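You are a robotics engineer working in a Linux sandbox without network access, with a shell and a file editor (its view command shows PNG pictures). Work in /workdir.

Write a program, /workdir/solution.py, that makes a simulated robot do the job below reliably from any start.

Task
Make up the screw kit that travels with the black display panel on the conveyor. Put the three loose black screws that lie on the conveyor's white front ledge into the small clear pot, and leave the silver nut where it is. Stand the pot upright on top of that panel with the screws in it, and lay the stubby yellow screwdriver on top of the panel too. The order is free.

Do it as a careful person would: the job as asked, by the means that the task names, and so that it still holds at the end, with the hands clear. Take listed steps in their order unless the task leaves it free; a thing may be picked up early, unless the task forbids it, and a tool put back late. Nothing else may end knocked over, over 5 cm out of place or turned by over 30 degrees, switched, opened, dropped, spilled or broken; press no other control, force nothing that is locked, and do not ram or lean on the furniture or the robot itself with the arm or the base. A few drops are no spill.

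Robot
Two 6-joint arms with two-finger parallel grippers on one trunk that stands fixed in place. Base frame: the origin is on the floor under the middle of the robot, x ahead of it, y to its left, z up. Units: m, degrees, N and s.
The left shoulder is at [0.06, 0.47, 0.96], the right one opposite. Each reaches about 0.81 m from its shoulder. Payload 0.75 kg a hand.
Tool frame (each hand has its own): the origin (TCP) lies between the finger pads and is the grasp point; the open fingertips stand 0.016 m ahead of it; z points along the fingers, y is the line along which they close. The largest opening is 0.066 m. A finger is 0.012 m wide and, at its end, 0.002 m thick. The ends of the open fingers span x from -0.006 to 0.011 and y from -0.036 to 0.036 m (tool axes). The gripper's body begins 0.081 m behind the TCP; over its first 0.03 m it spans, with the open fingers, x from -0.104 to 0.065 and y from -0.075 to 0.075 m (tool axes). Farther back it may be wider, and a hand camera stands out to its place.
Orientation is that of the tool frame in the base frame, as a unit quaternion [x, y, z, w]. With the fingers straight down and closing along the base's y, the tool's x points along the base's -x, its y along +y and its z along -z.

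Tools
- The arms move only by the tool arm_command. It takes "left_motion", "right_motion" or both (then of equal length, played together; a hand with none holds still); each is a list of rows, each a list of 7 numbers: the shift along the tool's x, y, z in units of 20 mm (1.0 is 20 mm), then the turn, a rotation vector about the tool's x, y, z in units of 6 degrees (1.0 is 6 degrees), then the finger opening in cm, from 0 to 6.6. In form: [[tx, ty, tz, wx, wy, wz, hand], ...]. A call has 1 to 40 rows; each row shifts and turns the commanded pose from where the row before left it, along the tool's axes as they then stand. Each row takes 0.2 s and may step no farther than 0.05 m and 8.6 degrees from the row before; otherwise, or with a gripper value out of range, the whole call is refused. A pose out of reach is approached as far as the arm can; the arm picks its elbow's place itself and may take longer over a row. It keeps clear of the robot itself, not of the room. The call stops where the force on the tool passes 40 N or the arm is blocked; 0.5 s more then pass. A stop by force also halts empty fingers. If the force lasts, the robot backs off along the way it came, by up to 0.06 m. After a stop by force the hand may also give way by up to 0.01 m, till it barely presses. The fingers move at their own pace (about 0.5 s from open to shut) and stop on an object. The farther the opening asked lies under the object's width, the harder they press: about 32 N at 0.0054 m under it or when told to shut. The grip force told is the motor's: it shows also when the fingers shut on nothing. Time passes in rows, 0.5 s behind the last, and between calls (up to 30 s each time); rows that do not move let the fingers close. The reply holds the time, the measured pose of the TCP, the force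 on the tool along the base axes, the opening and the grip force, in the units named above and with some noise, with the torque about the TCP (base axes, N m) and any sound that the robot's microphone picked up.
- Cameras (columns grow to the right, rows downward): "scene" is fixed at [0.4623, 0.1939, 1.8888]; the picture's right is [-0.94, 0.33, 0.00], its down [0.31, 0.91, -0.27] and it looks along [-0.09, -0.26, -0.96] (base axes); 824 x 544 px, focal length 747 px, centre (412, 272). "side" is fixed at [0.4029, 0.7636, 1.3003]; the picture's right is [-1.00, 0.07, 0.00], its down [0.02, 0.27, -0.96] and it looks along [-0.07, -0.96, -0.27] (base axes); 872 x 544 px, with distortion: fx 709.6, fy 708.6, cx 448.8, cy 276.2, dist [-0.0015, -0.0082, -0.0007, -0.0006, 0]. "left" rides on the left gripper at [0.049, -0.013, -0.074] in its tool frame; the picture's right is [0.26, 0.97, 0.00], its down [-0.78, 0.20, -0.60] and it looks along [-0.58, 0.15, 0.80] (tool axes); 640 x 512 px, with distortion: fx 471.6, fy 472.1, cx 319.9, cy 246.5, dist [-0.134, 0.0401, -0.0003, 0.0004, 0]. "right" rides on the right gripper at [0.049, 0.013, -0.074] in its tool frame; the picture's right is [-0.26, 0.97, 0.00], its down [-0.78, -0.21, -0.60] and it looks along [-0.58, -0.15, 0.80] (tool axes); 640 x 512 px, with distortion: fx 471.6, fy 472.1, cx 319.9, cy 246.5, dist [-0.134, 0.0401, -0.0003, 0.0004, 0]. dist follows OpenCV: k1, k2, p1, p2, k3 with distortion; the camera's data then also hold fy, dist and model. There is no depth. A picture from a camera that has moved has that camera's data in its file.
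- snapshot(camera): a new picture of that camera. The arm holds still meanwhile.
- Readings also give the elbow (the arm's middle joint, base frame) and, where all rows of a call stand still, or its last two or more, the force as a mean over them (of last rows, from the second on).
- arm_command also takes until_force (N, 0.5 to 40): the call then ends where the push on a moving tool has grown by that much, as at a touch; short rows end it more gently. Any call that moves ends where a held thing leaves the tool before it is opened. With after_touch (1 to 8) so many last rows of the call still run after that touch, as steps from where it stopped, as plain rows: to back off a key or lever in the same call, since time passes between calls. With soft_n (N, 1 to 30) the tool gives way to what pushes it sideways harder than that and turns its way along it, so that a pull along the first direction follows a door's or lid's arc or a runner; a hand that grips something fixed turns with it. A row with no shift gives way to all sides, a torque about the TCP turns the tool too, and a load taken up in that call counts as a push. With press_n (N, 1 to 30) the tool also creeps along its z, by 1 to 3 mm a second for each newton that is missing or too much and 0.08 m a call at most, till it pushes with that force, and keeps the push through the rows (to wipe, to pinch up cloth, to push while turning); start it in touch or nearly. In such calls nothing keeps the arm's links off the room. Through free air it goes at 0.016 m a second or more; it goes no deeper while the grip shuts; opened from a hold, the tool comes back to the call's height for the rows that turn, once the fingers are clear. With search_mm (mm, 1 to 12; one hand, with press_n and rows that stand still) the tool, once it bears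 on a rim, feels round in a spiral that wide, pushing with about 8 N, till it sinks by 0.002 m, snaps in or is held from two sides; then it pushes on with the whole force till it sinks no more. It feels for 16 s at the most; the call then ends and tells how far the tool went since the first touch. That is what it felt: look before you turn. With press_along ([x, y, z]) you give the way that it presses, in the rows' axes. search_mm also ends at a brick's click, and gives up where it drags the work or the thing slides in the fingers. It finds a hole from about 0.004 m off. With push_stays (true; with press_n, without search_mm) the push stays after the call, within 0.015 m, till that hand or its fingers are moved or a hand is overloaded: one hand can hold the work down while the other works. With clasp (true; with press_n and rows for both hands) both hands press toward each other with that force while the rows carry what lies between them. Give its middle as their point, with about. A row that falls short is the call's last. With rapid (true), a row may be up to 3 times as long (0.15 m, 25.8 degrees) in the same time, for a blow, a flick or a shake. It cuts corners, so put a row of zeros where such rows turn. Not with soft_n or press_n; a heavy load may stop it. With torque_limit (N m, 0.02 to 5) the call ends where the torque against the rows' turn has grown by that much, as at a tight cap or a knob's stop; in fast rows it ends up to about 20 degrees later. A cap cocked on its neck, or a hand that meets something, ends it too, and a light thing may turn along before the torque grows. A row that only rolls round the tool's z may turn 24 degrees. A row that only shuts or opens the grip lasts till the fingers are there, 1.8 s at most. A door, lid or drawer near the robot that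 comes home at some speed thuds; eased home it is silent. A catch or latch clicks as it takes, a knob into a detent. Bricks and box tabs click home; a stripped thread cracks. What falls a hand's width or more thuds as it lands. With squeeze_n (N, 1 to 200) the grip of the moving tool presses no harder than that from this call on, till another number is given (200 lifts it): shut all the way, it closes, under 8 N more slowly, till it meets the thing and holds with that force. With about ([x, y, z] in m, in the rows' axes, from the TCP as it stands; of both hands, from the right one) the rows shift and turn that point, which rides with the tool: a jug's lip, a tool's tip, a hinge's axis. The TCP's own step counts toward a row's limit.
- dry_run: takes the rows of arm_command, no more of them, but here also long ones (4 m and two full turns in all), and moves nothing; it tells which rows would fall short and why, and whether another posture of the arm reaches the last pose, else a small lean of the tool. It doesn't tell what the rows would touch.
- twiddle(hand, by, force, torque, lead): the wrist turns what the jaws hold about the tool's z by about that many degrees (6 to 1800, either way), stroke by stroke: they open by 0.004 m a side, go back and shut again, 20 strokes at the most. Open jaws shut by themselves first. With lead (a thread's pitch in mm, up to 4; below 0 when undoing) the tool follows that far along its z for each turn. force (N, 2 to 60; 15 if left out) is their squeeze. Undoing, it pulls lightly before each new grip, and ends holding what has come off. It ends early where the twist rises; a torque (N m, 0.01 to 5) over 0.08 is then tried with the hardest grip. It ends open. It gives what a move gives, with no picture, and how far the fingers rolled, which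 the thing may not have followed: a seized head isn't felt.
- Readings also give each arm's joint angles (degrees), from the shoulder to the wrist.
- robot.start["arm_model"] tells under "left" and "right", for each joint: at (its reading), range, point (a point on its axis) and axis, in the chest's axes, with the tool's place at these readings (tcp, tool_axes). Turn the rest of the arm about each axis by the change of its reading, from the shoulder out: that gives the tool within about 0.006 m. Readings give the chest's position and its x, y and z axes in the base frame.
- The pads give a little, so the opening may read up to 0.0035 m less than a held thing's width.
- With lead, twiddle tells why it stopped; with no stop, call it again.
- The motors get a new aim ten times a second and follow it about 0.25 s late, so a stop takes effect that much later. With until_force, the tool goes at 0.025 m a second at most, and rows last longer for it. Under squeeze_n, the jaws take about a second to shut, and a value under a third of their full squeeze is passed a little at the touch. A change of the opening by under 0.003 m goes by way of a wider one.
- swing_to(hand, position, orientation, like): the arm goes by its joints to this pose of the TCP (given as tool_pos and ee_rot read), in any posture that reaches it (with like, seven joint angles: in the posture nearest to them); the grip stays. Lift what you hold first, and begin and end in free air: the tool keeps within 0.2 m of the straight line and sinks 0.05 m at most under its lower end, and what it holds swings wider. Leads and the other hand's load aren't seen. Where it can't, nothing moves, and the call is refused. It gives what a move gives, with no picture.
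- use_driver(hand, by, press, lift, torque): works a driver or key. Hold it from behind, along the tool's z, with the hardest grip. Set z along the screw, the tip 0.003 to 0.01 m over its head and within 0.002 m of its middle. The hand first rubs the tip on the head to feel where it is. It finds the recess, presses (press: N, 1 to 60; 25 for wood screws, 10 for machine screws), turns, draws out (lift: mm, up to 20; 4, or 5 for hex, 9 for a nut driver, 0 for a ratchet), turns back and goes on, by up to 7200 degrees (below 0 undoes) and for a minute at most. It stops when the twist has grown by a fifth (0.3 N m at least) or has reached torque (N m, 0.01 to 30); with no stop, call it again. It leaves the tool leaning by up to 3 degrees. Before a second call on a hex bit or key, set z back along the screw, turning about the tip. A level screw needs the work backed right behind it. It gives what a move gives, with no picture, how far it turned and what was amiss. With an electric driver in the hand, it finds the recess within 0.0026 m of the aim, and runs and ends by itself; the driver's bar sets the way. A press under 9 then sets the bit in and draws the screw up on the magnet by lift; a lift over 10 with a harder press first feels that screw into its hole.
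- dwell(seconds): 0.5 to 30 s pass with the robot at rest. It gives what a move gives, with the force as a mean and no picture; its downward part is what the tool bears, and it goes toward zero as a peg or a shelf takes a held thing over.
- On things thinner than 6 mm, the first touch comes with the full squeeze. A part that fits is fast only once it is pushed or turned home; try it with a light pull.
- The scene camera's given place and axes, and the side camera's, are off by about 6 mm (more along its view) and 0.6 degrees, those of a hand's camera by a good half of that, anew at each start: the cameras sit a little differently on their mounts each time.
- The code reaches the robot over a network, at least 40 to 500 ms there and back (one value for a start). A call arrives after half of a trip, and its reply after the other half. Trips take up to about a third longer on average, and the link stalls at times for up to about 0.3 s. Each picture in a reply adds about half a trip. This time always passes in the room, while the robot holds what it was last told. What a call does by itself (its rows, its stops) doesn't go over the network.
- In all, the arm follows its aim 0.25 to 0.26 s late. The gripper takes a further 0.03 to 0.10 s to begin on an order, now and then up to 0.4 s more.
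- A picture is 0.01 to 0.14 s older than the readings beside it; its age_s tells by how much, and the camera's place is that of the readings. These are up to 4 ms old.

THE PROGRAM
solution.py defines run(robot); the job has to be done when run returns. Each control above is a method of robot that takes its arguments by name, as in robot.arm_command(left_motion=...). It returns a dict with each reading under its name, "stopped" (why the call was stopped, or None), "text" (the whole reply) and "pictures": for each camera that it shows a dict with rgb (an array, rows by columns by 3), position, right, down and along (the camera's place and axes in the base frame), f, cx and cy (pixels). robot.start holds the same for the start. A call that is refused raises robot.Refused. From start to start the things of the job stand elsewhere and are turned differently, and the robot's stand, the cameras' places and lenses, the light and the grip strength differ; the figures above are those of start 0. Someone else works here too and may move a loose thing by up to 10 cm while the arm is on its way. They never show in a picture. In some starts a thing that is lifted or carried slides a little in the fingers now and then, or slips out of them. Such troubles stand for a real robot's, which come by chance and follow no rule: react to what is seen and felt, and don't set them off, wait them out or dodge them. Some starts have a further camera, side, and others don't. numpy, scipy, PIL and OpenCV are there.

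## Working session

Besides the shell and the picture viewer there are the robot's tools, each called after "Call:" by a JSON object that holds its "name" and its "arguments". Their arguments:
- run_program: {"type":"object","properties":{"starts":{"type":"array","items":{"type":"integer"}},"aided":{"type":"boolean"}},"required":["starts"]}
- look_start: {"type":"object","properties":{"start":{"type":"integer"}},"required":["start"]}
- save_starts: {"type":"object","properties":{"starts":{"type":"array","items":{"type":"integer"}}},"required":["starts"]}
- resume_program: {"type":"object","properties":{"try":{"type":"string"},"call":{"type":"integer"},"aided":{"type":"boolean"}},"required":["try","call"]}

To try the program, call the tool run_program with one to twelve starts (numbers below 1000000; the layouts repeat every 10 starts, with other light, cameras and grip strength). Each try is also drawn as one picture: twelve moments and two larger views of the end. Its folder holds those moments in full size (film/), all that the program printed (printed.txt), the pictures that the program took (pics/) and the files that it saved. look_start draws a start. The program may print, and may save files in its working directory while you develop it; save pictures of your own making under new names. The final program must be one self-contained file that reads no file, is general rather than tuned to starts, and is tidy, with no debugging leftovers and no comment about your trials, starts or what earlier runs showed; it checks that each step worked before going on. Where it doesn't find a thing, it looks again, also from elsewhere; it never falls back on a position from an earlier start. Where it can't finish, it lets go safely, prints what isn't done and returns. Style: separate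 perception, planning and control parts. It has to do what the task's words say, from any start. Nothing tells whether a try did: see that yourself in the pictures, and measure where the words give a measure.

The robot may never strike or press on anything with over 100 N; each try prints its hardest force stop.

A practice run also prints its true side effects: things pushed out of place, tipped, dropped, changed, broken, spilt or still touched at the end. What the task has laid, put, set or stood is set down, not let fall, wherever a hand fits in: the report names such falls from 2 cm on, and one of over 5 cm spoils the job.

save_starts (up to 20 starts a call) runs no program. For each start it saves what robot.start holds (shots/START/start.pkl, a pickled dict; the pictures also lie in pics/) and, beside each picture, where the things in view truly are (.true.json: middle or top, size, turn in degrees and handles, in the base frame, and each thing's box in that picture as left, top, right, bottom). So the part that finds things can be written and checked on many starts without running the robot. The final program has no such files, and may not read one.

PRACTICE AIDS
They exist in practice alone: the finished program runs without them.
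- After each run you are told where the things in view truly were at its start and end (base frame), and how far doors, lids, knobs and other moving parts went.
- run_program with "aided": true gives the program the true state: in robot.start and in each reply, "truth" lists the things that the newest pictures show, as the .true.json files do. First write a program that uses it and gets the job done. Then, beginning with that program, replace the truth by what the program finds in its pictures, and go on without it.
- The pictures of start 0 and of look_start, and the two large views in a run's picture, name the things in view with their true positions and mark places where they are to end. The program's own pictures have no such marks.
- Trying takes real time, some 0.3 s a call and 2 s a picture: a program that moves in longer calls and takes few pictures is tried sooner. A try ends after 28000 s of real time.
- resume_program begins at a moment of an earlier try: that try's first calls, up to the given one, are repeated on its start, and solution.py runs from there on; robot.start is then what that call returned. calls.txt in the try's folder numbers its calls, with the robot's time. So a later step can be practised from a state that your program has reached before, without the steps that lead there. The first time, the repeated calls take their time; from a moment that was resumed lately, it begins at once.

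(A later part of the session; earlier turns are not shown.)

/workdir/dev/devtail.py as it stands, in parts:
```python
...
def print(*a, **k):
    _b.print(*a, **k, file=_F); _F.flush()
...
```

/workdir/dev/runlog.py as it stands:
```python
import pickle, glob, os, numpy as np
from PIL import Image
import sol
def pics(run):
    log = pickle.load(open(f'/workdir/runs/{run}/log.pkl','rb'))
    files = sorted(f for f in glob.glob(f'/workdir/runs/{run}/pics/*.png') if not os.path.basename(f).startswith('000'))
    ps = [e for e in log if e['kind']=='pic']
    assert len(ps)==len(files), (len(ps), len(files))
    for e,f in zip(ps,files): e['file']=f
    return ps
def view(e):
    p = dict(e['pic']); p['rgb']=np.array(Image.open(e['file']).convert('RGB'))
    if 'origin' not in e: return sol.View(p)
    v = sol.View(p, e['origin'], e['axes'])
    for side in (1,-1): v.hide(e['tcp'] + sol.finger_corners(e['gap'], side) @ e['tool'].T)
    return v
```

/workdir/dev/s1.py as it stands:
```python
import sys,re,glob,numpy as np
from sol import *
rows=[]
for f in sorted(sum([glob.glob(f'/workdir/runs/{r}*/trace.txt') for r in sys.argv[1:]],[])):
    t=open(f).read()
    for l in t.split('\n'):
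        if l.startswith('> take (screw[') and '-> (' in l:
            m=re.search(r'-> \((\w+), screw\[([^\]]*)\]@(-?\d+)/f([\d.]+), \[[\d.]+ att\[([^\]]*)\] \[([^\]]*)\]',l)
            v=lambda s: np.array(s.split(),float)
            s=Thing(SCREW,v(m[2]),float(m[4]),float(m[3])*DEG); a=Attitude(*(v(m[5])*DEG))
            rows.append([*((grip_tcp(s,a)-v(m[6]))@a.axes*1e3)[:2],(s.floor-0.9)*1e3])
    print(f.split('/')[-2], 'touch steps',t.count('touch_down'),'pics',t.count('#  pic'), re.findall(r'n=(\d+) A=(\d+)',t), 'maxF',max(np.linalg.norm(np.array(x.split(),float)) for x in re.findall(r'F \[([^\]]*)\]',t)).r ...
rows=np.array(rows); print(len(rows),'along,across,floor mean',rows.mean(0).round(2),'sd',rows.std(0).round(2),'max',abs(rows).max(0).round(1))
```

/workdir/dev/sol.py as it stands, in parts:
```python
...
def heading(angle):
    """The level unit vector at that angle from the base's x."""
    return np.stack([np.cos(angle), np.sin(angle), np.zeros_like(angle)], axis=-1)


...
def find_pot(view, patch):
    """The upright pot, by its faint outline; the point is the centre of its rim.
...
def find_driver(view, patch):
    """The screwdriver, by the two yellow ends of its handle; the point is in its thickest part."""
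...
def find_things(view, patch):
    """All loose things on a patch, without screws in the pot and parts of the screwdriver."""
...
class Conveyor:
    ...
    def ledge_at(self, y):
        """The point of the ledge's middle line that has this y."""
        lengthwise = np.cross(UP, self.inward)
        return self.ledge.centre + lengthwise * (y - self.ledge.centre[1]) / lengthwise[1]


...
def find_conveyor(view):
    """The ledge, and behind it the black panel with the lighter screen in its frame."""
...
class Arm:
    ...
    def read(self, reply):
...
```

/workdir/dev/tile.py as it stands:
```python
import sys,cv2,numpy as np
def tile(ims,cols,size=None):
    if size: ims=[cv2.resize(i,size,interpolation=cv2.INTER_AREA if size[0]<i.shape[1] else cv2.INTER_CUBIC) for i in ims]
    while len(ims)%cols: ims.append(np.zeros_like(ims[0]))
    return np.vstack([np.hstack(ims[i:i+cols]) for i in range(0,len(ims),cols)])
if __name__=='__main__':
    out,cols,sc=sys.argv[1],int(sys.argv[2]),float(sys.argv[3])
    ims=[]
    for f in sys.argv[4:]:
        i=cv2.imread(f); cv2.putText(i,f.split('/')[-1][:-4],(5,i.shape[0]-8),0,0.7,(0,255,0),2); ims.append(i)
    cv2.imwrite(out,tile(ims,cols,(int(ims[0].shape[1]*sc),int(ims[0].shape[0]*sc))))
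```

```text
truly, parts that move: front panel screw turns from 0 (shut) to 1440 (open) degrees: 1440 at the start, 1440 to 1440 on the way, 1440 at the end; conveyor roller turns from 0 (shut) to 360 (open) degrees: 0 at the start, 0 to 0 on the way, 0 at the end; conveyor roller turns from 0 (shut) to 360 (open) degrees: -0 at the start, -0 to -0 on the way, -0 at the end; conveyor roller turns from 0 (shut) to 360 (open) degrees: 0 at the start, 0 to 0 on the way, 0 at the end; conveyor roller turns from 0 (shut) to 360 (open) degrees: -0 at the start, -0 to -0 on the way, -0 at the end; conveyor roller turns from 0 (shut) to 360 (open) degrees: 0 at the start, 0 to 0 on the way, 0 at the end; conveyor roller turns from 0 (shut) to 360 (open) degrees: 0 at the start, -0.4 to 0 on the way, -0.4 at the end; conveyor roller turns from 0 (shut) to 360 (open) degrees: 0 at the start, 0 to 0 on the way, -0 at the end
Setback: the left arm was stopped in row 6 (left hand): the held thing left the tool; the commanded pose is now the measured one
Done: the pot with the screws and the screwdriver are on the panel

start 57: the program ran to its end; ended at 289 s after 186 calls; force stops 0; side effects: none; picture: runs/011_start57/film.png
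truly, at the start (base frame, m): black screw middle [0.323, -0.128, 0.903], turned -90.0 degrees; small pot middle [0.301, -0.051, 0.915], turned 133.0 degrees; black screw middle [0.323, 0.008, 0.903], turned -90.0 degrees; black screw middle [0.303, 0.082, 0.903], turned -90.0 degrees; display panel middle [0.512, 0.019, 1.011], turned -90.0 degrees; stubby screwdriver middle [0.295, 0.247, 0.916], turned 48.0 degrees; front panel screw middle [0.442, -0.026, 1.022], turned to 1440.0 degrees (shut 0.0, open 1440.0); conveyor roller middle [0.391, -0.455, 0.881], turned to 0.0 degrees (shut 0.0, open 360.0); conveyor roller middle [0.391, -0.506, 0.881], turned to -0.0 degrees (shut 0.0, open 360.0); conveyor roller middle [0.391, -0.404, 0.881], turned to 0.0 degrees (shut 0.0, open 360.0); conveyor roller middle [0.391, -0.556, 0.881], turned to -0.0 degrees (shut 0.0, open 360.0); conveyor roller middle [0.391, -0.353, 0.881], turned to 0.0 degrees (shut 0.0, open 360.0); conveyor roller middle [0.391, 0.104, 0.881], turned to 0.0 degrees (shut 0.0, open 360.0); conveyor roller middle [0.391, 0.155, 0.881], turned to 0.0 degrees (shut 0.0, open 360.0); conveyor roller middle [0.391, 0.053, 0.881], turned to 0.0 degrees (shut 0.0, open 360.0); conveyor roller middle [0.391, -0.607, 0.881], turned to -0.0 degrees (shut 0.0, open 360.0)
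truly, at the end (base frame, m): black screw middle [0.495, 0.068, 1.027], turned -58.0 degrees; small pot middle [0.498, 0.069, 1.035], turned 149.0 degrees; black screw middle [0.495, 0.066, 1.032], turned 66.0 degrees; black screw middle [0.5, 0.069, 1.031], turned -138.0 degrees; display panel middle [0.512, 0.019, 1.011], turned -90.0 degrees; stubby screwdriver middle [0.522, 0.153, 1.036], turned -1.0 degrees; steel nut middle [0.313, 0.32, 0.903], turned -90.0 degrees; conveyor roller middle [0.391, -0.455, 0.881], turned to 0.0 degrees (shut 0.0, open 360.0); conveyor roller middle [0.391, -0.506, 0.881], turned to -0.0 degrees (shut 0.0, open 360.0); conveyor roller middle [0.391, 0.46, 0.881], turned to 0.0 degrees (shut 0.0, open 360.0); conveyor roller middle [0.391, 0.51, 0.881], turned to 0.0 degrees (shut 0.0, open 360.0); conveyor roller middle [0.391, -0.404, 0.881], turned to 0.0 degrees (shut 0.0, open 360.0); conveyor roller middle [0.391, 0.409, 0.881], turned to 0.0 degrees (shut 0.0, open 360.0); conveyor roller middle [0.391, -0.556, 0.881], turned to -0.0 degrees (shut 0.0, open 360.0); conveyor roller middle [0.391, 0.561, 0.881], turned to 0.0 degrees (shut 0.0, open 360.0); conveyor roller middle [0.391, -0.353, 0.881], turned to 0.0 degrees (shut 0.0, open 360.0)
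truly, parts that move: front panel screw turns from 0 (shut) to 1440 (open) degrees: 1440 at the start, 1440 to 1440 on the way, 1440 at the end; conveyor roller turns from 0 (shut) to 360 (open) degrees: 0 at the start, 0 to 0 on the way, 0 at the end; conveyor roller turns from 0 (shut) to 360 (open) degrees: -0 at the start, -0 to -0 on the way, -0 at the end; conveyor roller turns from 0 (shut) to 360 (open) degrees: 0 at the start, 0 to 0 on the way, 0 at the end; conveyor roller turns from 0 (shut) to 360 (open) degrees: -0 at the start, -0 to -0 on the way, -0 at the end; conveyor roller turns from 0 (shut) to 360 (open) degrees: 0 at the start, 0 to 0 on the way, 0 at the end; conveyor roller turns from 0 (shut) to 360 (open) degrees: 0 at the start, -0.3 to 0 on the way, -0.3 at the end; conveyor roller turns from 0 (shut) to 360 (open) degrees: 0 at the start, -0.3 to 0 on the way, -0.3 at the end
Setback: the screwdriver is not seen where it was
Done: the pot with the screws and the screwdriver are on the panel

start 50: the program ran to its end; ended at 341 s after 201 calls; force stops 0; side effects: none; picture: runs/011_start50/film.png
truly, at the start (base frame, m): black screw middle [0.373, -0.178, 0.903], turned -90.0 degrees; small pot middle [0.349, -0.094, 0.915], turned -158.0 degrees; black screw middle [0.373, -0.042, 0.903], turned -90.0 degrees; black screw middle [0.353, 0.032, 0.903], turned -90.0 degrees; display panel middle [0.562, -0.031, 1.011], turned -90.0 degrees; stubby screwdriver middle [0.357, 0.163, 0.916], turned -149.0 degrees; front panel screw middle [0.492, -0.076, 1.022], turned to 1440.0 degrees (shut 0.0, open 1440.0); conveyor roller middle [0.441, 0.46, 0.881], turned to 0.0 degrees (shut 0.0, open 360.0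); conveyor roller middle [0.441, -0.2, 0.881], turned to 0.0 degrees (shut 0.0, open 360.0); conveyor roller middle [0.441, 0.511, 0.881], turned to 0.0 degrees (shut 0.0, open 360.0); conveyor roller middle [0.441, -0.149, 0.881], turned to 0.0 degrees (shut 0.0, open 360.0); conveyor roller middle [0.441, 0.41, 0.881], turned to 0.0 degrees (shut 0.0, open 360.0); conveyor roller middle [0.441, -0.251, 0.881], turned to 0.0 degrees (shut 0.0, open 360.0); conveyor roller middle [0.441, -0.098, 0.881], turned to 0.0 degrees (shut 0.0, open 360.0); conveyor roller middle [0.441, 0.562, 0.881], turned to 0.0 degrees (shut 0.0, open 360.0); steel nut middle [0.363, 0.27, 0.903], turned -90.0 degrees
truly, at the end (base frame, m): black screw middle [0.511, 0.036, 1.027], turned 152.0 degrees; small pot middle [0.515, 0.035, 1.035], turned -138.0 degrees; black screw middle [0.515, 0.037, 1.03], turned -44.0 degrees; black screw middle [0.517, 0.029, 1.029], turned -58.0 degrees; display panel middle [0.562, -0.031, 1.011], turned -90.0 degrees; stubby screwdriver middle [0.534, 0.12, 1.036], turned 172.0 degrees; conveyor roller middle [0.441, -0.454, 0.881], turned to 0.0 degrees (shut 0.0, open 360.0); conveyor roller middle [0.441, -0.505, 0.881], turned to 0.0 degrees (shut 0.0, open 360.0); conveyor roller middle [0.441, -0.403, 0.881], turned to 0.0 degrees (shut 0.0, open 360.0); conveyor roller middle [0.441, -0.556, 0.881], turned to -0.0 degrees (shut 0.0, open 360.0); steel nut middle [0.363, 0.27, 0.903], turned -90.0 degrees; conveyor roller middle [0.441, -0.352, 0.881], turned to 0.0 degrees (shut 0.0, open 360.0); conveyor roller middle [0.441, 0.359, 0.881], turned to 0.0 degrees (shut 0.0, open 360.0); conveyor roller middle [0.441, -0.606, 0.881], turned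 to -0.0 degrees (shut 0.0, open 360.0); conveyor roller middle [0.441, -0.302, 0.881], turned to 0.0 degrees (shut 0.0, open 360.0); conveyor roller middle [0.441, 0.308, 0.881], turned to 0.0 degrees (shut 0.0, open 360.0)
truly, parts that move: front panel screw turns from 0 (shut) to 1440 (open) degrees: 1440 at the start, 1440 to 1440 on the way, 1440 at the end; conveyor roller turns from 0 (shut) to 360 (open) degrees: 0 at the start, 0 to 0 on the way, 0 at the end; conveyor roller turns from 0 (shut) to 360 (open) degrees: 0 at the start, 0 to 0 on the way, -0 at the end; conveyor roller turns from 0 (shut) to 360 (open) degrees: 0 at the start, 0 to 0 on the way, 0 at the end; conveyor roller turns from 0 (shut) to 360 (open) degrees: 0 at the start, 0 to 0 on the way, -0 at the end; conveyor roller turns from 0 (shut) to 360 (open) degrees: 0 at the start, 0 to 0 on the way, 0 at the end; conveyor roller turns from 0 (shut) to 360 (open) degrees: 0 at the start, 0 to 0 on the way, 0 at the end; conveyor roller turns from 0 (shut) to 360 (open) degrees: 0 at the start, 0 to 0 on the way, 0 at the end
Done: the pot with the screws and the screwdriver are on the panel

start 55: the program ran to its end; ended at 325 s after 204 calls; force stops 0; side effects: none; picture: runs/011_start55/film.png
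truly, at the start (base frame, m): black screw middle [0.373, -0.078, 0.903], turned -90.0 degrees; small pot middle [0.363, 0.006, 0.915], turned 40.0 degrees; black screw middle [0.373, 0.058, 0.903], turned -90.0 degrees; black screw middle [0.353, 0.132, 0.903], turned -90.0 degrees; display panel middle [0.562, 0.069, 1.011], turned -90.0 degrees; stubby screwdriver middle [0.339, 0.258, 0.916], turned -151.0 degrees; front panel screw middle [0.492, 0.024, 1.022], turned to 1440.0 degrees (shut 0.0, open 1440.0); conveyor roller middle [0.441, -0.456, 0.881], turned to -0.0 degrees (shut 0.0, open 360.0); conveyor roller middle [0.441, -0.506, 0.881], turned to -0.0 degrees (shut 0.0, open 360.0); conveyor roller middle [0.441, -0.405, 0.881], turned to 0.0 degrees (shut 0.0, open 360.0); conveyor roller middle [0.441, -0.557, 0.881], turned to -0.0 degrees (shut 0.0, open 360.0); conveyor roller middle [0.441, 0.154, 0.881], turned to 0.0 degrees (shut 0.0, open 360.0); conveyor roller middle [0.441, 0.205, 0.881], turned to 0.0 degrees (shut 0.0, open 360.0); conveyor roller middle [0.441, 0.103, 0.881], turned to 0.0 degrees (shut 0.0, open 360.0); conveyor roller middle [0.441, -0.354, 0.881], turned to 0.0 degrees (shut 0.0, open 360.0); conveyor roller middle [0.441, 0.256, 0.881], turned to 0.0 degrees (shut 0.0, open 360.0)
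truly, at the end (base frame, m): black screw middle [0.562, 0.137, 1.032], turned 131.0 degrees; small pot middle [0.562, 0.14, 1.035], turned 68.0 degrees; black screw middle [0.563, 0.146, 1.028], turned 63.0 degrees; black screw middle [0.563, 0.139, 1.028], turned 91.0 degrees; display panel middle [0.562, 0.071, 1.011], turned -90.0 degrees; stubby screwdriver middle [0.571, 0.222, 1.036], turned 179.0 degrees; steel nut middle [0.363, 0.37, 0.903], turned -90.0 degrees; conveyor roller middle [0.441, 0.459, 0.881], turned to 0.0 degrees (shut 0.0, open 360.0); conveyor roller middle [0.441, 0.51, 0.881], turned to 0.0 degrees (shut 0.0, open 360.0); conveyor roller middle [0.441, 0.408, 0.881], turned to 0.0 degrees (shut 0.0, open 360.0); conveyor roller middle [0.441, -0.456, 0.881], turned to -0.0 degrees (shut 0.0, open 360.0); conveyor roller middle [0.441, -0.506, 0.881], turned to -0.0 degrees (shut 0.0, open 360.0); conveyor roller middle [0.441, -0.405, 0.881], turned to 0.0 degrees (shut 0.0, open 360.0); conveyor roller middle [0.441, 0.56, 0.881], turned to 0.0 degrees (shut 0.0, open 360.0); conveyor roller middle [0.441, -0.557, 0.881], turned to -0.0 degrees (shut 0.0, open 360.0); conveyor roller middle [0.441, 0.357, 0.881], turned to 0.0 degrees (shut 0.0, open 360.0)
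truly, parts that move: front panel screw turns from 0 (shut) to 1440 (open) degrees: 1440 at the start, 1440 to 1440 on the way, 1440 at the end; conveyor roller turns from 0 (shut) to 360 (open) degrees: -0 at the start, -0 to -0 on the way, -0 at the end; conveyor roller turns from 0 (shut) to 360 (open) degrees: -0 at the start, -0 to -0 on the way, -0 at the end; conveyor roller turns from 0 (shut) to 360 (open) degrees: 0 at the start, 0 to 0 on the way, 0 at the end; conveyor roller turns from 0 (shut) to 360 (open) degrees: -0 at the start, -0 to -0 on the way, -0 at the end; conveyor roller turns from 0 (shut) to 360 (open) degrees: 0 at the start, -4.8 to 0.1 on the way, -4.8 at the end; conveyor roller turns from 0 (shut) to 360 (open) degrees: 0 at the start, 0 to 0 on the way, -0 at the end; conveyor roller turns from 0 (shut) to 360 (open) degrees: 0 at the start, -4.8 to 0.1 on the way, -4.8 at the end
Done: the pot with the screws and the screwdriver are on the panel
```

```bash
cd /workdir/dev; python3 s1.py 011; cd ../runs; for s in 45 46 51; do echo == $s; grep -n -B7 -A5 "^Setback.*left the tool" 011_start$s/trace.txt | grep -v "^[0-9]*-#  pic" | cut -c1-250; done
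```

```text
011_start40 touch steps 33 pics 49 [('1', '79'), ('2', '159'), ('3', '234')] maxF 32.0
011_start42 touch steps 25 pics 42 [('1', '79'), ('2', '157'), ('3', '233')] maxF 32.0
011_start43 touch steps 25 pics 41 [('1', '77'), ('2', '165'), ('3', '220')] maxF 30.0
011_start44 touch steps 33 pics 43 [('1', '81'), ('2', '169'), ('3', '256')] maxF 27.0
011_start45 touch steps 27 pics 80 [('1', '83'), ('2', '179'), ('3', '246')] maxF 30.0
011_start46 touch steps 35 pics 75 [('1', '86'), ('2', '172')] maxF 35.0
011_start48 touch steps 26 pics 48 [('1', '82'), ('2', '172'), ('3', '266')] maxF 31.0
011_start49 touch steps 29 pics 42 [('1', '88'), ('2', '172'), ('3', '249')] maxF 31.0
011_start50 touch steps 30 pics 45 [('1', '85'), ('2', '184'), ('3', '238')] maxF 30.0
011_start51 touch steps 35 pics 58 [('1', '75'), ('2', '164'), ('3', '211')] maxF 31.0
011_start55 touch steps 26 pics 47 [('1', '83'), ('2', '173'), ('3', '247')] maxF 28.0
011_start57 touch steps 24 pics 42 [('1', '86'), ('2', '170'), ('3', '233')] maxF 29.0
38 along,across,floor mean [-0.22 -0.45 -0.26] sd [1.33 1.88 1.56] max [3.2 4.1 3.7]
== 45
35-~  l t=67.0 to [0.3799 0.2353 0.9186] by [  0.2   1.4 -36.5] err [-0.8  1.3  0.8] F [-0.4 -3.3 10.4] gap 0.0541
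36-~    set_fingers tcp [0.3793 0.2368 0.919 ] F [-0.3  0.6  7.1] gap 0.0338
37-> grip (screwdriver[0.388  0.2387 0.9165]@-159/f0.9000, att[21. 30.  0.]) -> screwdriver[0.3837 0.2367 0.9165]@-160/f0.9000 
38-> take (screwdriver[0.3741 0.2267 0.9165]@-151/f0.9000, patch[0.554  0.1961 1.021 ]) -> (left, screwdriver[0.3837 0.2367 0.9165]@-160/f0.9000, [0.75 att[21. 30.  0.] [0.3793 0.2368 0.919 ]], [2.42 att[351.  30.   0.] [0.55   0.1968 1.04  ]]) 
39-~  l t=70.6 to [0.3793 0.2368 0.967 ] by [ 0.  0. 48.] err [-0.5  0.6 -6. ] F [  1.1  -1.4 -11.3] gap 0.0336
40-~  l t=72.3 to [0.358  0.1968 0.967 ] by [-20.8 -40.6   6. ] err [-1.2 -0.1 -2.7] F [-6.3 11.8 -3.9] gap 0.0336
41-#  TEXT 75.2 ['stopped in row 6 (left hand): the held thing left the tool; the commanded pose is now the measured one']
42:Setback: the left arm was stopped in row 6 (left hand): the held thing left the tool; the commanded pose is now the measured one
43-~  l t=76.7 to [0.3541 0.2001 1.1   ] by [-4.3  3.9 28.7] err [1.3 0.8 8.5] F [ 0.7  0.  -9.3] gap 0.0
44-~  l t=79.9 to [0.2601 0.4699 1.1   ] by [-95.3 269.   -8.5] err [-1.6  1.6  2.8] F [10.3 -1.3  5.7] gap 0.0658
46-> map_scene () -> None (screwdriver[0.3874 0.2103 0.9165]@-66/f0.9000, pot[ 0.3564 -0.0042  0.9298]@0/f0.9000, screw[0.3469 0.1206 0.9035]@168/f0.9000, screw[ 0.3647 -0.0861  0.9035]@11/f0.9000, screw[0.3646 0.0478 0.9035]@-15/f0.9000)
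47-> choose_hand (.) -> (left, ([13.22 att[ 94.  36. -24.] [0.383  0.2012 0.9243]], [2.91 att[379.  36. -24.] [0.5421 0.198  1.0453]])) 
== 46
128-> see (right) -> screw[0.3552 0.0278 0.902 ]@169/f0.8985 
129-~    set_fingers tcp [0.3491 0.0287 0.9164] F [-5.6 -8.4  2.9] gap 0.0032
130-> grip (screw[0.355  0.0281 0.9035]@167/f0.9000, att[347.   6.   8.]) -> screw[0.3552 0.0278 0.902 ]@169/f0.8985 
131-> take (screw[0.3533 0.0329 0.9035]@165/f0.9000, None) -> (right, screw[0.3552 0.0278 0.902 ]@169/f0.8985, [1.96 att[347.   6.   8.] [0.3491 0.0287 0.9164]], [0.27 att[0. 8. 0.] [ 0.3704 -0.1122  0.9306]]) 
132-~  r t=194.3 to [0.3491 0.0287 0.9644] by [ 0.  0. 48.] err [-0.5  0.4 -7.1] F [-11.4 -18.3  -8.2] gap 0.0032
133-#  TEXT 195.9 ['stopped in row 5 (right hand): the held thing left the tool; the commanded pose is now the measured one']
134:Setback: the right arm was stopped in row 5 (right hand): the held thing left the tool; the commanded pose is now the measured one
135-~  r t=197.9 to [ 0.3498 -0.0151  1.0032] by [ 0.  0. 50.] err [0.1 3.5 0.1] F [ -6.5 -10.  -10.1] gap 0.0
136-~  r t=199.9 to [ 0.3359 -0.0338  1.1   ] by [-14.  -22.2  96.7] err [-1.2  0.9 -1.8] F [ -3.9  -7.7 -11.7] gap 0.0
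137-~  r t=203.3 to [ 0.26   -0.4701  1.1   ] by [ -74.7 -437.2    1.8] err [-3.  -0.3  1.7] F [10.8  1.7  6. ] gap 0.066
139-> map_scene () -> None (screwdriver[0.5574 0.0972 1.0375]@161/f1.0210, pot[ 0.3718 -0.1077  0.9257]@0/f0.9000, screw[0.3617 0.0095 0.9035]@160/f0.9000, screw[ 0.3701 -0.1759  0.9035]@16/f0.9000)
--
240-~  r t=313.9 to [ 0.3674 -0.11    0.9541] by [2.9 0.4 1.1] err [-0.5  0.4 -0.4] F [-12.5 -15.9  -4.4] gap 0.0036
242-> see (right) -> pot[ 0.3732 -0.1101  0.928 ]@0/f0.9000 
243-~  r t=316.4 to [ 0.3675 -0.1101  0.9545] by [ 1.3 -2.3  0.4] err [-0.1 -0.4 -0.4] F [ 3.1  7.  -2.4] gap 0.0036
245-> see (right) -> pot[ 0.373  -0.1099  0.928 ]@0/f0.9000 
246-#  TEXT 319.5 ['stopped in row 6 (right hand): the held thing left the tool; the commanded pose is now the measured one']
247:Setback: the right arm was stopped in row 6 (right hand): the held thing left the tool; the commanded pose is now the measured one
248-~  r t=321.4 to [ 0.3684 -0.1103  0.985 ] by [ 0.  0. 50.] err [ 0.5  0.9 10.6] F [-0.6 -1.9 -9.6] gap 0.0
249-~  r t=323.4 to [ 0.3528 -0.1282  1.1   ] by [-16.1 -18.8 104.4] err [-1.4 -1.9  2.3] F [-0.6 -2.1 -9.6] gap 0.0
250-~  r t=326.9 to [ 0.26   -0.4701  1.1   ] by [ -91.4 -340.    -2.3] err [-1.3 -1.8  1.9] F [11.4  1.1  7. ] gap 0.0658
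252-> map_scene () -> None (screwdriver[0.5574 0.0973 1.0375]@161/f1.0210, pot[ 0.372  -0.1067  0.9269]@0/f0.9000)
== 51
208-> see (left) -> screw[0.3168 0.0075 0.9062]@-9/f0.9027 
209-~    set_fingers tcp [0.3132 0.0073 0.9189] F [-2.6  3.9  2.1] gap 0.0033
210-> grip (screw[0.3137 0.0037 0.9035]@-10/f0.9000, att[-10.   6.   0.]) -> screw[0.3168 0.0075 0.9062]@-9/f0.9027 
211-> take (screw[0.3242 0.0264 0.9035]@-13/f0.9000, None) -> (left, screw[0.3168 0.0075 0.9062]@-9/f0.9027, [0.31 att[-10.   6.   0.] [0.3132 0.0073 0.9189]], [0.90 att[330.  16.  -4.] [ 0.3082 -0.0467  0.9441]]) 
212-~  l t=233.1 to [0.3132 0.0073 0.9669] by [ 0.  0. 48.] err [ 1.3 -0.8 -5.4] F [-4.7  9.7 -8.6] gap 0.0033
213-#  TEXT 234.9 ['stopped in row 6 (left hand): the held thing left the tool; the commanded pose is now the measured one']
214:Setback: the left arm was stopped in row 6 (left hand): the held thing left the tool; the commanded pose is now the measured one
215-~  l t=237.0 to [0.2788 0.0092 1.1   ] by [-15.9  33.6 135.8] err [4.2 0.7 3.8] F [ -1.5   5.  -10.6] gap 0.0
216-~  l t=241.2 to [0.26   0.4699 1.1   ] by [-23.  460.   -3.8] err [-2.8  2.1  3.5] F [10.7 -0.6  6.4] gap 0.0659
218-> map_scene () -> None (screwdriver[0.5131 0.2118 1.0375]@-5/f1.0210, pot[ 0.321  -0.0304  0.9328]@0/f0.9000, screw[0.2779 0.014  0.9035]@-2/f0.9000)
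219-> choose_hand (.) -> (right, ([0.29 att[-2.  6.  4.] [0.2774 0.013  0.9168]], [0.08 att[345.   4.   0.] [ 0.3182 -0.0297  0.9386]])) 
```

```bash
cd /workdir/dev; cat > s2.py <<'E'
import sys,re,glob,numpy as np
out={}
for f in sorted(sum([glob.glob(f'/workdir/runs/{r}*/trace.txt') for r in sys.argv[1:]],[])):
    L=open(f).read().split('\n')
    for i,l in enumerate(L):
        if l.startswith('> grip ('):
            kind=l[8:l.index('[')]; gaps=[float(L[i-1].split('gap')[1])]; slip=False; ts=[]; dist=0
            for m in L[i+1:]:
                if 'left the tool' in m: slip=True; ts.append(float(m.split()[2])); break
                if 'set_fingers' in m or 'touch_down' in m: break
                if ' gap ' in m:
                    gaps.append(float(m.split('gap')[1])); ts.append(float(re.search(r't=([\d.]+)',m)[1])); dist+=np.linalg.norm(np.array(re.search(r'by \[([^\]]*)',m)[1].split(),float))
            out.setdefault(kind,[]).append((round(gaps[0]*1e3,1),round((gaps[-1]-gaps[0])*1e3,1),slip,round(ts[-1]-ts[0]+1.5,1) if ts else 0,int(dist),f.split('/')[-2][4:]))
for k,v in out.items():
    print(k,len(v),'time',round(np.mean([x[3] for x in v]),1),'dist',round(np.mean([x[4] for x in v])))
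    print(' gaps',dict(zip(*[a.tolist() for a in np.unique([x[0] for x in v],return_counts=True)])))
    print(' change',dict(zip(*[a.tolist() for a in np.unique([x[1] for x in v],return_counts=True)])))
    print(' slips',[x for x in v if x[2]])
E
python3 s2.py 009 010 011; grep -n -B12 -A3 "^Setback" ../runs/011_start40/trace.txt | grep -v "^[0-9]*-~" | cut -c1-220;  grep -n -B4 "^Setback: the screw" ../runs/011_start45/trace.txt | grep -v "^[0-9]*-~" | cut -c1-220 | head -20
```

```text
screwdriver 25 time 11.5 dist 409
 gaps {33.4: 1, 33.6: 1, 33.8: 4, 33.9: 1, 34.0: 1, 34.1: 2, 34.2: 2, 34.3: 1, 34.6: 1, 34.7: 1, 34.8: 3, 34.9: 1, 35.0: 1, 35.2: 1, 35.3: 1, 35.4: 1, 35.6: 1, 35.7: 1}
 change {-1.3: 1, -1.1: 1, -0.9: 1, -0.8: 1, -0.7: 1, -0.5: 1, -0.4: 1, -0.2: 4, -0.1: 1, 0.0: 13}
 slips [(33.8, -0.2, True, 6.1, 94, 'start45')]
screw 74 time 11.9 dist 186
 gaps {3.2: 2, 3.3: 5, 3.4: 10, 3.5: 14, 3.6: 25, 3.7: 7, 3.8: 5, 4.0: 1, 4.1: 1, 4.2: 3, 4.9: 1}
 change {-0.8: 1, -0.6: 2, -0.5: 1, -0.4: 1, -0.3: 7, -0.2: 4, -0.1: 1, 0.0: 56, 0.1: 1}
 slips [(3.6, 0.0, True, 11.6, 206, 'start27'), (3.2, 0.0, True, 3.1, 48, 'start46'), (3.6, 0.0, True, 19.1, 214, 'start46'), (3.3, 0.0, True, 3.3, 48, 'start51')]
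pot 26 time 11.9 dist 445
 gaps {32.2: 1, 32.3: 2, 32.5: 1, 32.6: 1, 32.7: 3, 32.9: 2, 33.1: 1, 33.2: 2, 33.3: 2, 33.4: 2, 33.5: 2, 33.6: 1, 33.8: 2, 33.9: 3, 34.0: 1}
 change {-2.3: 1, -0.8: 1, -0.6: 2, -0.5: 2, -0.3: 3, 0.0: 16, 0.1: 1}
 slips []
212-> choose_hand (.) -> (right, ([0.00 att[ 0. 27.  0.] [ 0.3371 -0.0963  0.9831]])) 
214-#  pic 39 right
215-> count_screws (job n=3 A=234) -> None 
218-#  pic 40 scene
219-> map_scene () -> None (screwdriver[0.5872 0.1016 1.0375]@166/f1.0210, pot[ 0.3651 -0.092   0.9267]@0/f0.9000)
220-> choose_hand (.) -> (left, ([1.44 att[-41.  42.   0.] [ 0.3645 -0.0914  0.9159]], [4.18 att[-26.  42.   0.] [0.5372 0.0304 1.0369]])) 
223-#  pic 41 left
224:Setback: the pot is not seen where it was
227-#  pic 42 scene
228-> map_scene () -> None (screwdriver[0.5872 0.1016 1.0375]@166/f1.0210, pot[ 0.3652 -0.0919  0.9267]@0/f0.9000)
229-> choose_hand (.) -> (left, ([1.44 att[-41.  42.   0.] [ 0.3645 -0.0914  0.9159]], [4.20 att[-26.  42.   0.] [0.5372 0.0304 1.0369]])) 
231-#  pic 43 left
232:Setback: the pot is not seen where it was
235-#  pic 44 scene
11-> choose_hand (.) -> (left, ([0.73 att[32. 30.  0.] [0.351  0.2553 0.9186]], [2.41 att[362.  30.   0.] [0.5496 0.1944 1.0396]])) 
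13-#  pic 3 left
14:Setback: the screwdriver is not seen where it was
--
46-> map_scene () -> None (screwdriver[0.3874 0.2103 0.9165]@-66/f0.9000, pot[ 0.3564 -0.0042  0.9298]@0/f0.9000, screw[0.3469 0.1206 0.9035]@168/f0.9000, screw[ 0.3647 -0.0861  0.9035]@11/f0.9000, screw[0.3646 0.0478 0.
47-> choose_hand (.) -> (left, ([13.22 att[ 94.  36. -24.] [0.383  0.2012 0.9243]], [2.91 att[379.  36. -24.] [0.5421 0.198  1.0453]])) 
49-#  pic 10 left
50:Setback: the screwdriver is not seen where it was
--
277-> map_scene () -> None (screwdriver[0.5626 0.2099 1.0375]@-69/f1.0210, pot[0.4833 0.1812 1.0481]@0/f1.0210, screw[0.4216 0.3425 0.9035]@-119/f0.9000)
278-> choose_hand (.) -> (left, ([16.66 att[ 41.  36. -24.] [0.4044 0.3372 0.9174]], [1.15 att[ 0. 16. -4.] [0.4794 0.1816 1.0528]])) 
280-#  pic 50 left
281:Setback: the screw is not seen where it was
--
285-> map_scene () -> None (screwdriver[0.5627 0.2099 1.0375]@-69/f1.0210, pot[0.4833 0.1813 1.048 ]@0/f1.0210, screw[0.4216 0.3425 0.9035]@-119/f0.9000)
286-> choose_hand (.) -> (left, ([16.66 att[ 41.  36. -24.] [0.4044 0.3372 0.9174]], [1.15 att[ 0. 16. -4.] [0.4794 0.1817 1.0526]])) 
288-#  pic 52 left
289:Setback: the screw is not seen where it was
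--
293-> map_scene () -> None (screwdriver[0.5626 0.2099 1.0375]@-69/f1.0210, pot[0.4832 0.1819 1.0465]@0/f1.0210, screw[0.4216 0.3425 0.9035]@-119/f0.9000)
```

```bash
cd /workdir/dev; cat > s3.py <<'E'
import sys,re,glob,numpy as np
v=lambda s: np.array(s.split(),float)
rows=[]
for f in sorted(sum([glob.glob(f'/workdir/runs/{r}*/trace.txt') for r in sys.argv[1:]],[])):
    L=open(f).read().split('\n')
    for i,l in enumerate(L):
        if l.startswith('> grip (screw['):
            att=v(re.search(r'att\[([^\]]*)',l)[1]); ang=int(re.findall(r'@(-?\d+)',l)[-1])
            j=i-2
            while 'touch_down' not in L[j]: j-=1
            z=lambda m: v(re.search(r'tcp \[([^\]]*)',m)[1])[2]*1e3
            F=lambda m: v(re.search(r'F \[([^\]]*)',m)[1])[2]
            pic=[m for m in L[:i] if 'pic' in m][-1].split()[2]
            rows.append((float(L[i-1].split('gap')[1])*1e3,f.split('/')[-2],pic,att[1:],'headfwd' if abs((att[0]-ang+180)%360-180)>90 else 'tipfwd ',round(z(L[i-1])-z(L[j]),1),[F(m) for m in L[j-3:j+1] if 'F [' in m],F(L[i-1]),re.findall(r'/f([\d.]+)',l)[-1]))
rows.sort(key=lambda r:r[0])
for r in rows[:14]+rows[-10:]: print(*[np.array(x) if isinstance(x,list) else x for x in r])
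E
python3 s3.py 009 010 011
```

```text
3.2 010_start34 36 [12.  0.] tipfwd  0.1 [6.9 7.9 9.5 2.2] 1.7 0.8998
3.2 011_start46 24 [6. 8.] headfwd 0.5 [ 3.2 14.6 16.5 -0.1] 2.9 0.8985
3.3 011_start40 25 [12.  8.] headfwd -0.2 [ 9.9  9.2 15.9  5.4] 7.1 0.8963
3.3 011_start51 19 [6. 0.] tipfwd  -0.1 [ 9.6 14.6 18.6 12.1] 8.8 0.9004
3.3 011_start51 32 [0. 0.] headfwd -0.5 [10.4 13.4 14.3  7.7] 3.1 0.9030
3.3 011_start51 41 [6. 0.] tipfwd  0.0 [ 8.3 11.3 15.   3.6] 2.1 0.9027
3.3 011_start51 48 [6. 0.] tipfwd  -0.3 [13.1 14.8 16.8 11.4] 10.8 0.9011
3.4 009_start21 26 [0. 0.] headfwd -0.3 [ 6.7 10.5 13.5 18.2] 13.2 0.9028
3.4 009_start29 42 [6. 4.] headfwd -1.1 [12.9 15.9] 10.1 0.8992
3.4 010_start30 14 [12.  0.] tipfwd  0.0 [ 9.2 14.4 17.7  8.2] 8.6 0.8984
3.4 010_start30 30 [12.  0.] tipfwd  -0.4 [11.7 14.1 15.6  7.1] 7.9 0.8976
3.4 010_start30 38 [12.  8.] headfwd -0.4 [ 9.6  9.2 14.8  0.4] 2.9 0.8961
3.4 011_start48 14 [6. 0.] tipfwd  0.0 [ 9.7 15.7 15.5  5.1] 2.6 0.8992
3.4 011_start48 25 [0. 0.] headfwd -0.4 [11.9 15.1 18.6  8.9] 7.5 0.9011
3.8 011_start44 12 [18.  0.] tipfwd  -0.3 [ 6.9 13.  15.4  8.1] 7.9 0.9011
3.8 011_start44 20 [6. 0.] headfwd -0.1 [ 5.6 14.1 16.9  9.8] 4.2 0.8993
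3.8 011_start55 24 [6. 0.] headfwd -0.4 [ 9.6 11.9 16.   6.7] 8.3 0.8993
3.8 011_start55 36 [6. 0.] tipfwd  -0.1 [12.1 16.9 19.6 12. ] 7.6 0.9020
4.0 011_start43 31 [12. -4.] tipfwd  -0.2 [ 9.8 13.3 15.   8.6] 2.2 0.9012
4.1000000000000005 009_start29 20 [12.  4.] tipfwd  -0.6 [ 8.8 13.7] 11.1 0.8991
4.2 010_start32 32 [18.  0.] tipfwd  -0.1 [ 6.8 12.8 15.4  5.6] 8.0 0.9007
4.2 010_start35 11 [12.  0.] tipfwd  -0.3 [ 6.7 12.6 16.4  7.3] 3.2 0.8997
4.2 011_start46 30 [12.  0.] tipfwd  0.1 [12.7 17.1 20.5 11.9] 9.1 0.8986
4.8999999999999995 011_start44 29 [18.  0.] tipfwd  -0.2 [ 9.6 11.7 15.2  5.2] 2.8 0.8988
```

```bash
cd /workdir/dev; cat show.py; cat > crop.py <<'E'
import sys,cv2,numpy as np
from runlog import pics
cols=int(sys.argv[1]); x0,y0,x1,y1=map(int,sys.argv[2].split(',')); ims=[]
for a in sys.argv[3:]:
    r,ks=a.split(':'); ps=pics(r)
    for k in ks.split(','):
        im=cv2.imread(ps[int(k)]['file'])[y0:y1,x0:x1]; im=(255*(im/255.)**0.5).astype(np.uint8).copy()
        cv2.putText(im,r[4:]+':'+k,(3,14),0,0.5,(0,255,0),1); ims.append(im)
while len(ims)%cols: ims.append(0*ims[0])
cv2.imwrite('/workdir/pics/t.png',np.vstack([np.hstack(ims[i:i+cols]) for i in range(0,len(ims),cols)]))
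E
python3 crop.py 5 210,60,430,290 010_start34:37 011_start40:26 010_start30:39 011_start51:20,33,49 011_start44:30,13 011_start46:31 009_start29:43
```

```text
import sys, subprocess
from runlog import pics
# usage: show.py cols scale run:k,k,k run:k ...
files=[]
for a in sys.argv[3:]:
    run,ks=a.split(':'); ps=pics(run)
    for k in ks.split(','):
        if '-' in k[1:]:
            a,b=k.split('-'); files+= [p['file'] for p in ps[int(a):int(b)+1]]
        else: files.append(ps[int(k)]['file'])
subprocess.run(['python3','tile.py','../pics/t.png',sys.argv[1],sys.argv[2]]+files)
```

View /workdir/pics/t.png

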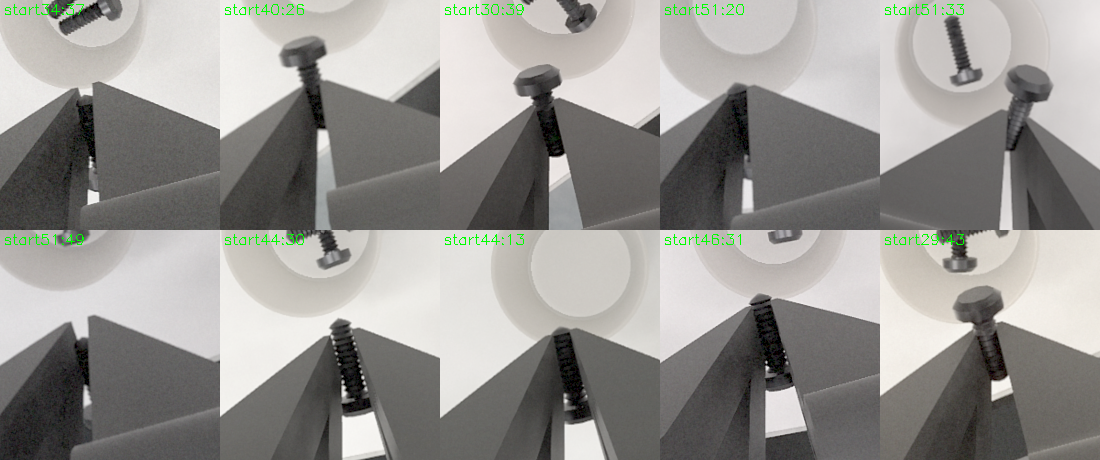

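```bash
cd /workdir/dev; sed -n 235,246p ../runs/011_start40/trace.txt | cut -c1-220; sed -n 50,66p ../runs/011_start45/trace.txt | grep -v '^~' | cut -c1-260; python3 show.py 3 0.7 011_start40:41,45 011_start45:10,49,50,9
```

```text
#  pic 44 scene
> map_scene () -> None (screwdriver[0.5873 0.1016 1.0375]@166/f1.0210, pot[ 0.3651 -0.0919  0.9267]@0/f0.9000)
> choose_hand (.) -> (right, ([1.44 att[311.  42.   0.] [ 0.3646 -0.0913  0.9159]], [5.15 att[386.  42.   0.] [ 0.5172 -0.0104  1.0369]])) 
~  r t=317.0 to [ 0.3486 -0.0729  0.9852] by [  93.4  396.5 -115.8] err [ 0.1  1.9 -0.5] F [ -8.3 -22.5  -5. ] gap 0.066
#  pic 45 right
> look_closer (right, pot[ 0.3651 -0.0919  0.9267]@0/f0.9000, att[311.  42.   0.]) -> pot[ 0.3494 -0.0955  0.927 ]@0/f0.9000 (pot[ 0.3494 -0.0955  0.927 ]@0/f0.9000, screwdriver[0.5715 0.098  1.0375]@166/f1.0210)
~  r t=322.4 to [ 0.3486 -0.0951  0.9522] by [  1.1 -25.  -32.2] err [  3.6   1.2 -14.4] F [ 5.4 18.7 -1.1] gap 0.0541
~  r t=323.6 to [ 0.3486 -0.0951  0.9522] by [-3.6 -1.2 14.4] err [-1.4 -1.  -1.8] F [ 1.2  0.1 -7.5] gap 0.0541
~  r t=324.9 to [ 0.3486 -0.0951  0.9522] by [1.4 1.  1.8] err [ 0.9 -1.1 -0.5] F [ 7.1 18.1 -1.8] gap 0.0541
#  pic 46 right
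> see (right) -> pot[ 0.3496 -0.0951  0.925 ]@0/f0.9000 
~  r t=327.5 to [ 0.3489 -0.0947  0.9142] by [  1.    1.4 -36.9] err [ 0.9 -1.4  1.8] F [0.  2.  4.6] gap 0.0541
Setback: the screwdriver is not seen where it was
#  pic 11 scene
> map_scene () -> None (screwdriver[0.3875 0.2103 0.9165]@-66/f0.9000, pot[ 0.3564 -0.0042  0.9298]@0/f0.9000, screw[0.3469 0.1206 0.9035]@168/f0.9000, screw[ 0.3647 -0.0861  0.9035]@11/f0.9000, screw[0.3646 0.0478 0.9035]@-15/f0.9000)
> choose_hand (.) -> (left, ([3.01 att[-61.  42.   4.] [0.3859 0.213  0.9162]], [3.23 att[-46.  42.   4.] [0.5718 0.1982 1.0372]])) 
#  pic 12 left
> look_closer (left, screwdriver[0.3875 0.2103 0.9165]@-66/f0.9000, att[-61.  42.   4.]) -> screwdriver[0.3944 0.2189 0.9165]@-69/f0.9000 (screwdriver[0.3944 0.2189 0.9165]@-69/f0.9000, screw[0.3476 0.1437 0.9035]@156/f0.9000, pot[0.3633 0.0044 0.9298]@0/f0.90
#  pic 13 left
> see (left) -> screwdriver[0.394  0.217  0.9165]@-69/f0.9000 
```

View /workdir/pics/t.png

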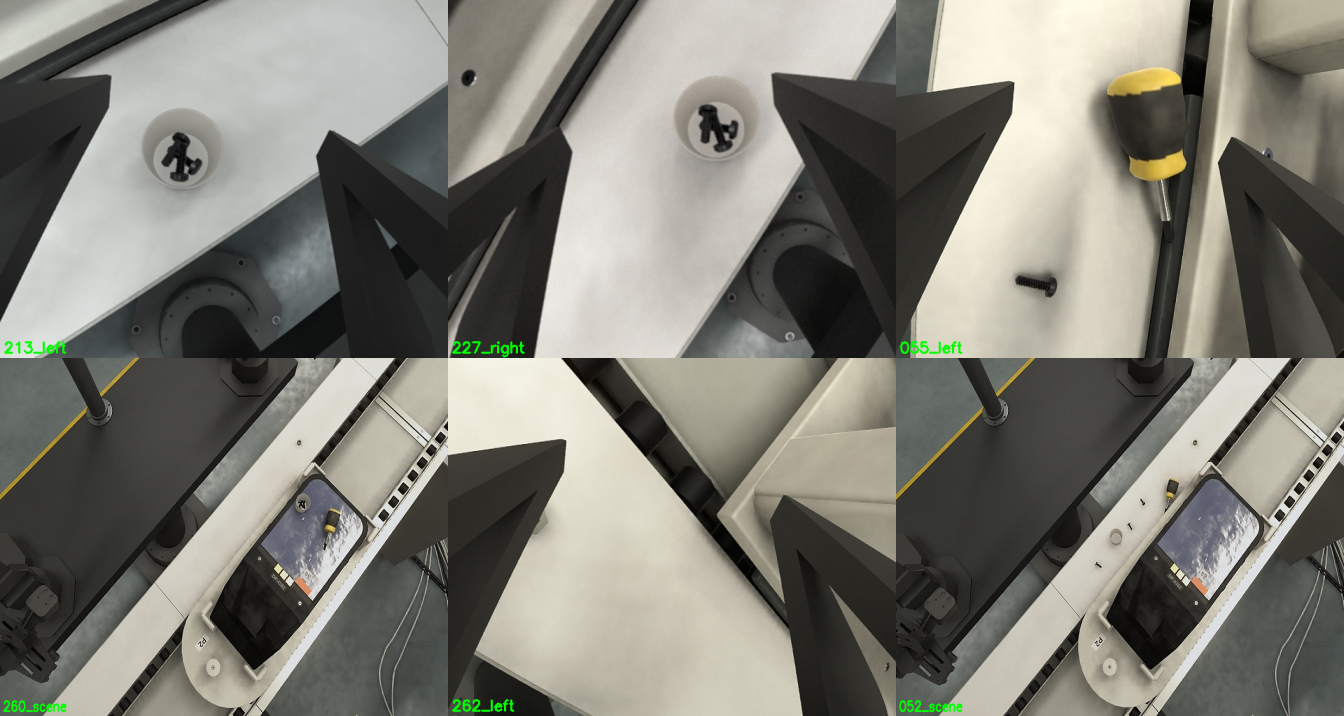

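```bash
cd /workdir/dev; cat runlog.py; cat > d1.py <<'E'
from runlog import *
import sol
from sol import *
np.set_printoptions(precision=4,suppress=True)
for r,ks,k,y in (('011_start40',40,41,-0.092),('011_start45',9,10,0.21)):
    ps=pics(r); c=find_conveyor(view(ps[ks])); v=view(ps[k])
    print(c.ledge.centre, [(t.kind,t.point) for t in find_things(v,replace(c.ledge,half_y=0.11,centre=c.ledge_at(y)))])
    print([(t['name'],t.get('middle')) for t in ps[k]['truth'] if 'roller' not in t['name']])
E
python3 d1.py
```

```text
import pickle, glob, os, numpy as np
from PIL import Image
import sol
def pics(run):
    log = pickle.load(open(f'/workdir/runs/{run}/log.pkl','rb'))
    files = sorted(f for f in glob.glob(f'/workdir/runs/{run}/pics/*.png') if not os.path.basename(f).startswith('000'))
    ps = [e for e in log if e['kind']=='pic']
    assert len(ps)==len(files), (len(ps), len(files))
    for e,f in zip(ps,files): e['file']=f
    return ps
def view(e):
    p = dict(e['pic']); p['rgb']=np.array(Image.open(e['file']).convert('RGB'))
    if 'origin' not in e: return sol.View(p)
    v = sol.View(p, e['origin'], e['axes'])
    for side in (1,-1): v.hide(e['tcp'] + sol.finger_corners(e['gap'], side) @ e['tool'].T)
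    return v
[0.384 0.    0.9  ] []
[('black screw', None), ('small pot', None), ('black screw', None), ('black screw', None), ('display panel', None), ('stubby screwdriver', None), ('front panel screw', None), ('fixture pallet', None)]
[0.358 0.    0.9  ] [('screw', array([0.3553, 0.1308, 0.9035]))]
[('black screw', None), ('small pot', None), ('black screw', None), ('black screw', None), ('display panel', None), ('stubby screwdriver', None), ('steel nut', None), ('front panel screw', None), ('fixture pallet', None)]
```

```bash
cd /workdir/dev; cat c3.py; cat > d2.py <<'E'
from runlog import *
import sol
from sol import *
np.set_printoptions(precision=4,suppress=True)
ps=pics('011_start40'); c=find_conveyor(view(ps[40])); v=view(ps[41]); print(ps[41]['truth'][1])
f=sol.pot_scores
def g(view,grey,rims,reach,filled):
    s=f(view,grey,rims,reach,filled); print(len(rims),round(reach,4),s.max().round(2),rims[s.argmax()]); return s
sol.pot_scores=g
find_pot(v,replace(c.ledge,half_y=0.11,centre=c.ledge_at(-0.092)))
ps=pics('011_start45'); c=find_conveyor(view(ps[9])); v=view(ps[10])
h=sol.is_handle
def k(view,ends,middle,angle):
    print([len(e) for e in ends],[np.ptp(end @ heading(angle + np.pi / 2)) for end in ends],middle); return h(view,ends,middle,angle)
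sol.is_handle=k
b=sol.blobs
def bb(m,l):
    r=list(b(m,l)); print([(w,p.sum()) for w,p in r]); return r
sol.blobs=bb
print(find_driver(v,replace(c.ledge,half_y=0.11,centre=c.ledge_at(0.21))))
E
python3 d2.py
```

```text
# pot scores: true windows and windows without the pot
from runlog import *
import sol, inspect, sys, re, common
from multiprocessing import Pool
from sol import *
np.set_printoptions(precision=4, suppress=True)
src=re.sub(r"    if fine.max\(\) <","    LAST[:]=[round(float(fine.max()),2)]\n    if fine.max() <",inspect.getsource(sol.find_pot))
sol.LAST=[0]; exec(src, sol.__dict__)
def do(run):
    pos=[];neg=[]
    last=None
    for k,e in enumerate(pics(run)):
        t=[t for t in e['truth'] or [] if t['name']=='small pot']
        if t: last=np.array(t[0]['centre'])
        if last is None: continue
        c=last; v=view(e)
        if 'origin' not in e:
            if e['cam']!='scene': continue
            cv=find_conveyor(v)
            for patch,has in ((cv.ledge,c[2]<0.93),(cv.screen,1<c[2]<1.05)):
                p=sol.find_pot(v,patch)
                if has: pos.append((sol.LAST[0],run,k,'scene',((p[0].point-c-0.015*UP)*1e3).round().astype(int).tolist() if p else None))
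                else: neg.append((sol.LAST[0],run,k,'scene'))
            continue
        if apart(c,e['tcp'])<0.05:
            p=sol.find_pot(v,Patch(c-0.015*UP,0.04,0.04))
            pos.append((sol.LAST[0],run,k,round(e['gap']*1e3),((p[0].point-c-0.015*UP)*1e3).round().astype(int).tolist() if p else None))
        elif apart(c,e['tcp'])>0.12 and e['tcp'][2]<1.03:
            p=sol.find_pot(v,Patch(at_height(e['tcp'],0.9),0.06,0.08)); neg.append((sol.LAST[0],run,k,round(e['gap']*1e3)))
    return pos,neg
if __name__=='__main__':
    R=Pool().map(do,sys.argv[1:])
    pos=sorted(sum([r[0] for r in R],[]),key=lambda x:x[0]); neg=sorted(sum([r[1] for r in R],[]),key=lambda x:-x[0])
    print(len(pos),len(neg))
    for x in pos[:10]: print('pos',x)
    print([x for x in pos if x[3]=='scene'][:3])
    print([x for x in pos if x[4] and max(map(abs,x[4]))>15][:5])
    for x in neg[:8]: print('neg',x)
{'name': 'small pot', 'centre': [0.348, -0.097, 0.915], 'size': [0.038, 0.037, 0.03], 'yaw': -158.0, 'tilt': 0, 'foot_top_z': [0.9, 0.93]}
902 0.002 0.25 [ 0.32  -0.076  0.93 ]
902 0.002 0.44 [ 0.35 -0.08  0.93]
902 0.002 0.77 [ 0.358 -0.072  0.93 ]
902 0.002 0.28 [ 0.382 -0.048  0.93 ]
902 0.002 0.24 [ 0.394 -0.036  0.93 ]
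902 0.002 0.52 [ 0.412 -0.046  0.93 ]
902 0.002 0.5 [ 0.426 -0.042  0.93 ]
901 0.002 0.65 [ 0.434 -0.076  0.93 ]
20625 0.0005 0.65 [ 0.3597 -0.0746  0.92  ]
[((slice(178, 329, None), slice(233, 343, None)), np.int64(1222)), ((slice(206, 333, None), slice(172, 268, None)), np.int64(1118))]
[1222, 1118] [np.float64(0.045412176268071924), np.float64(0.03579045601394276)] [0.4097 0.2117 0.9165]
[]
```

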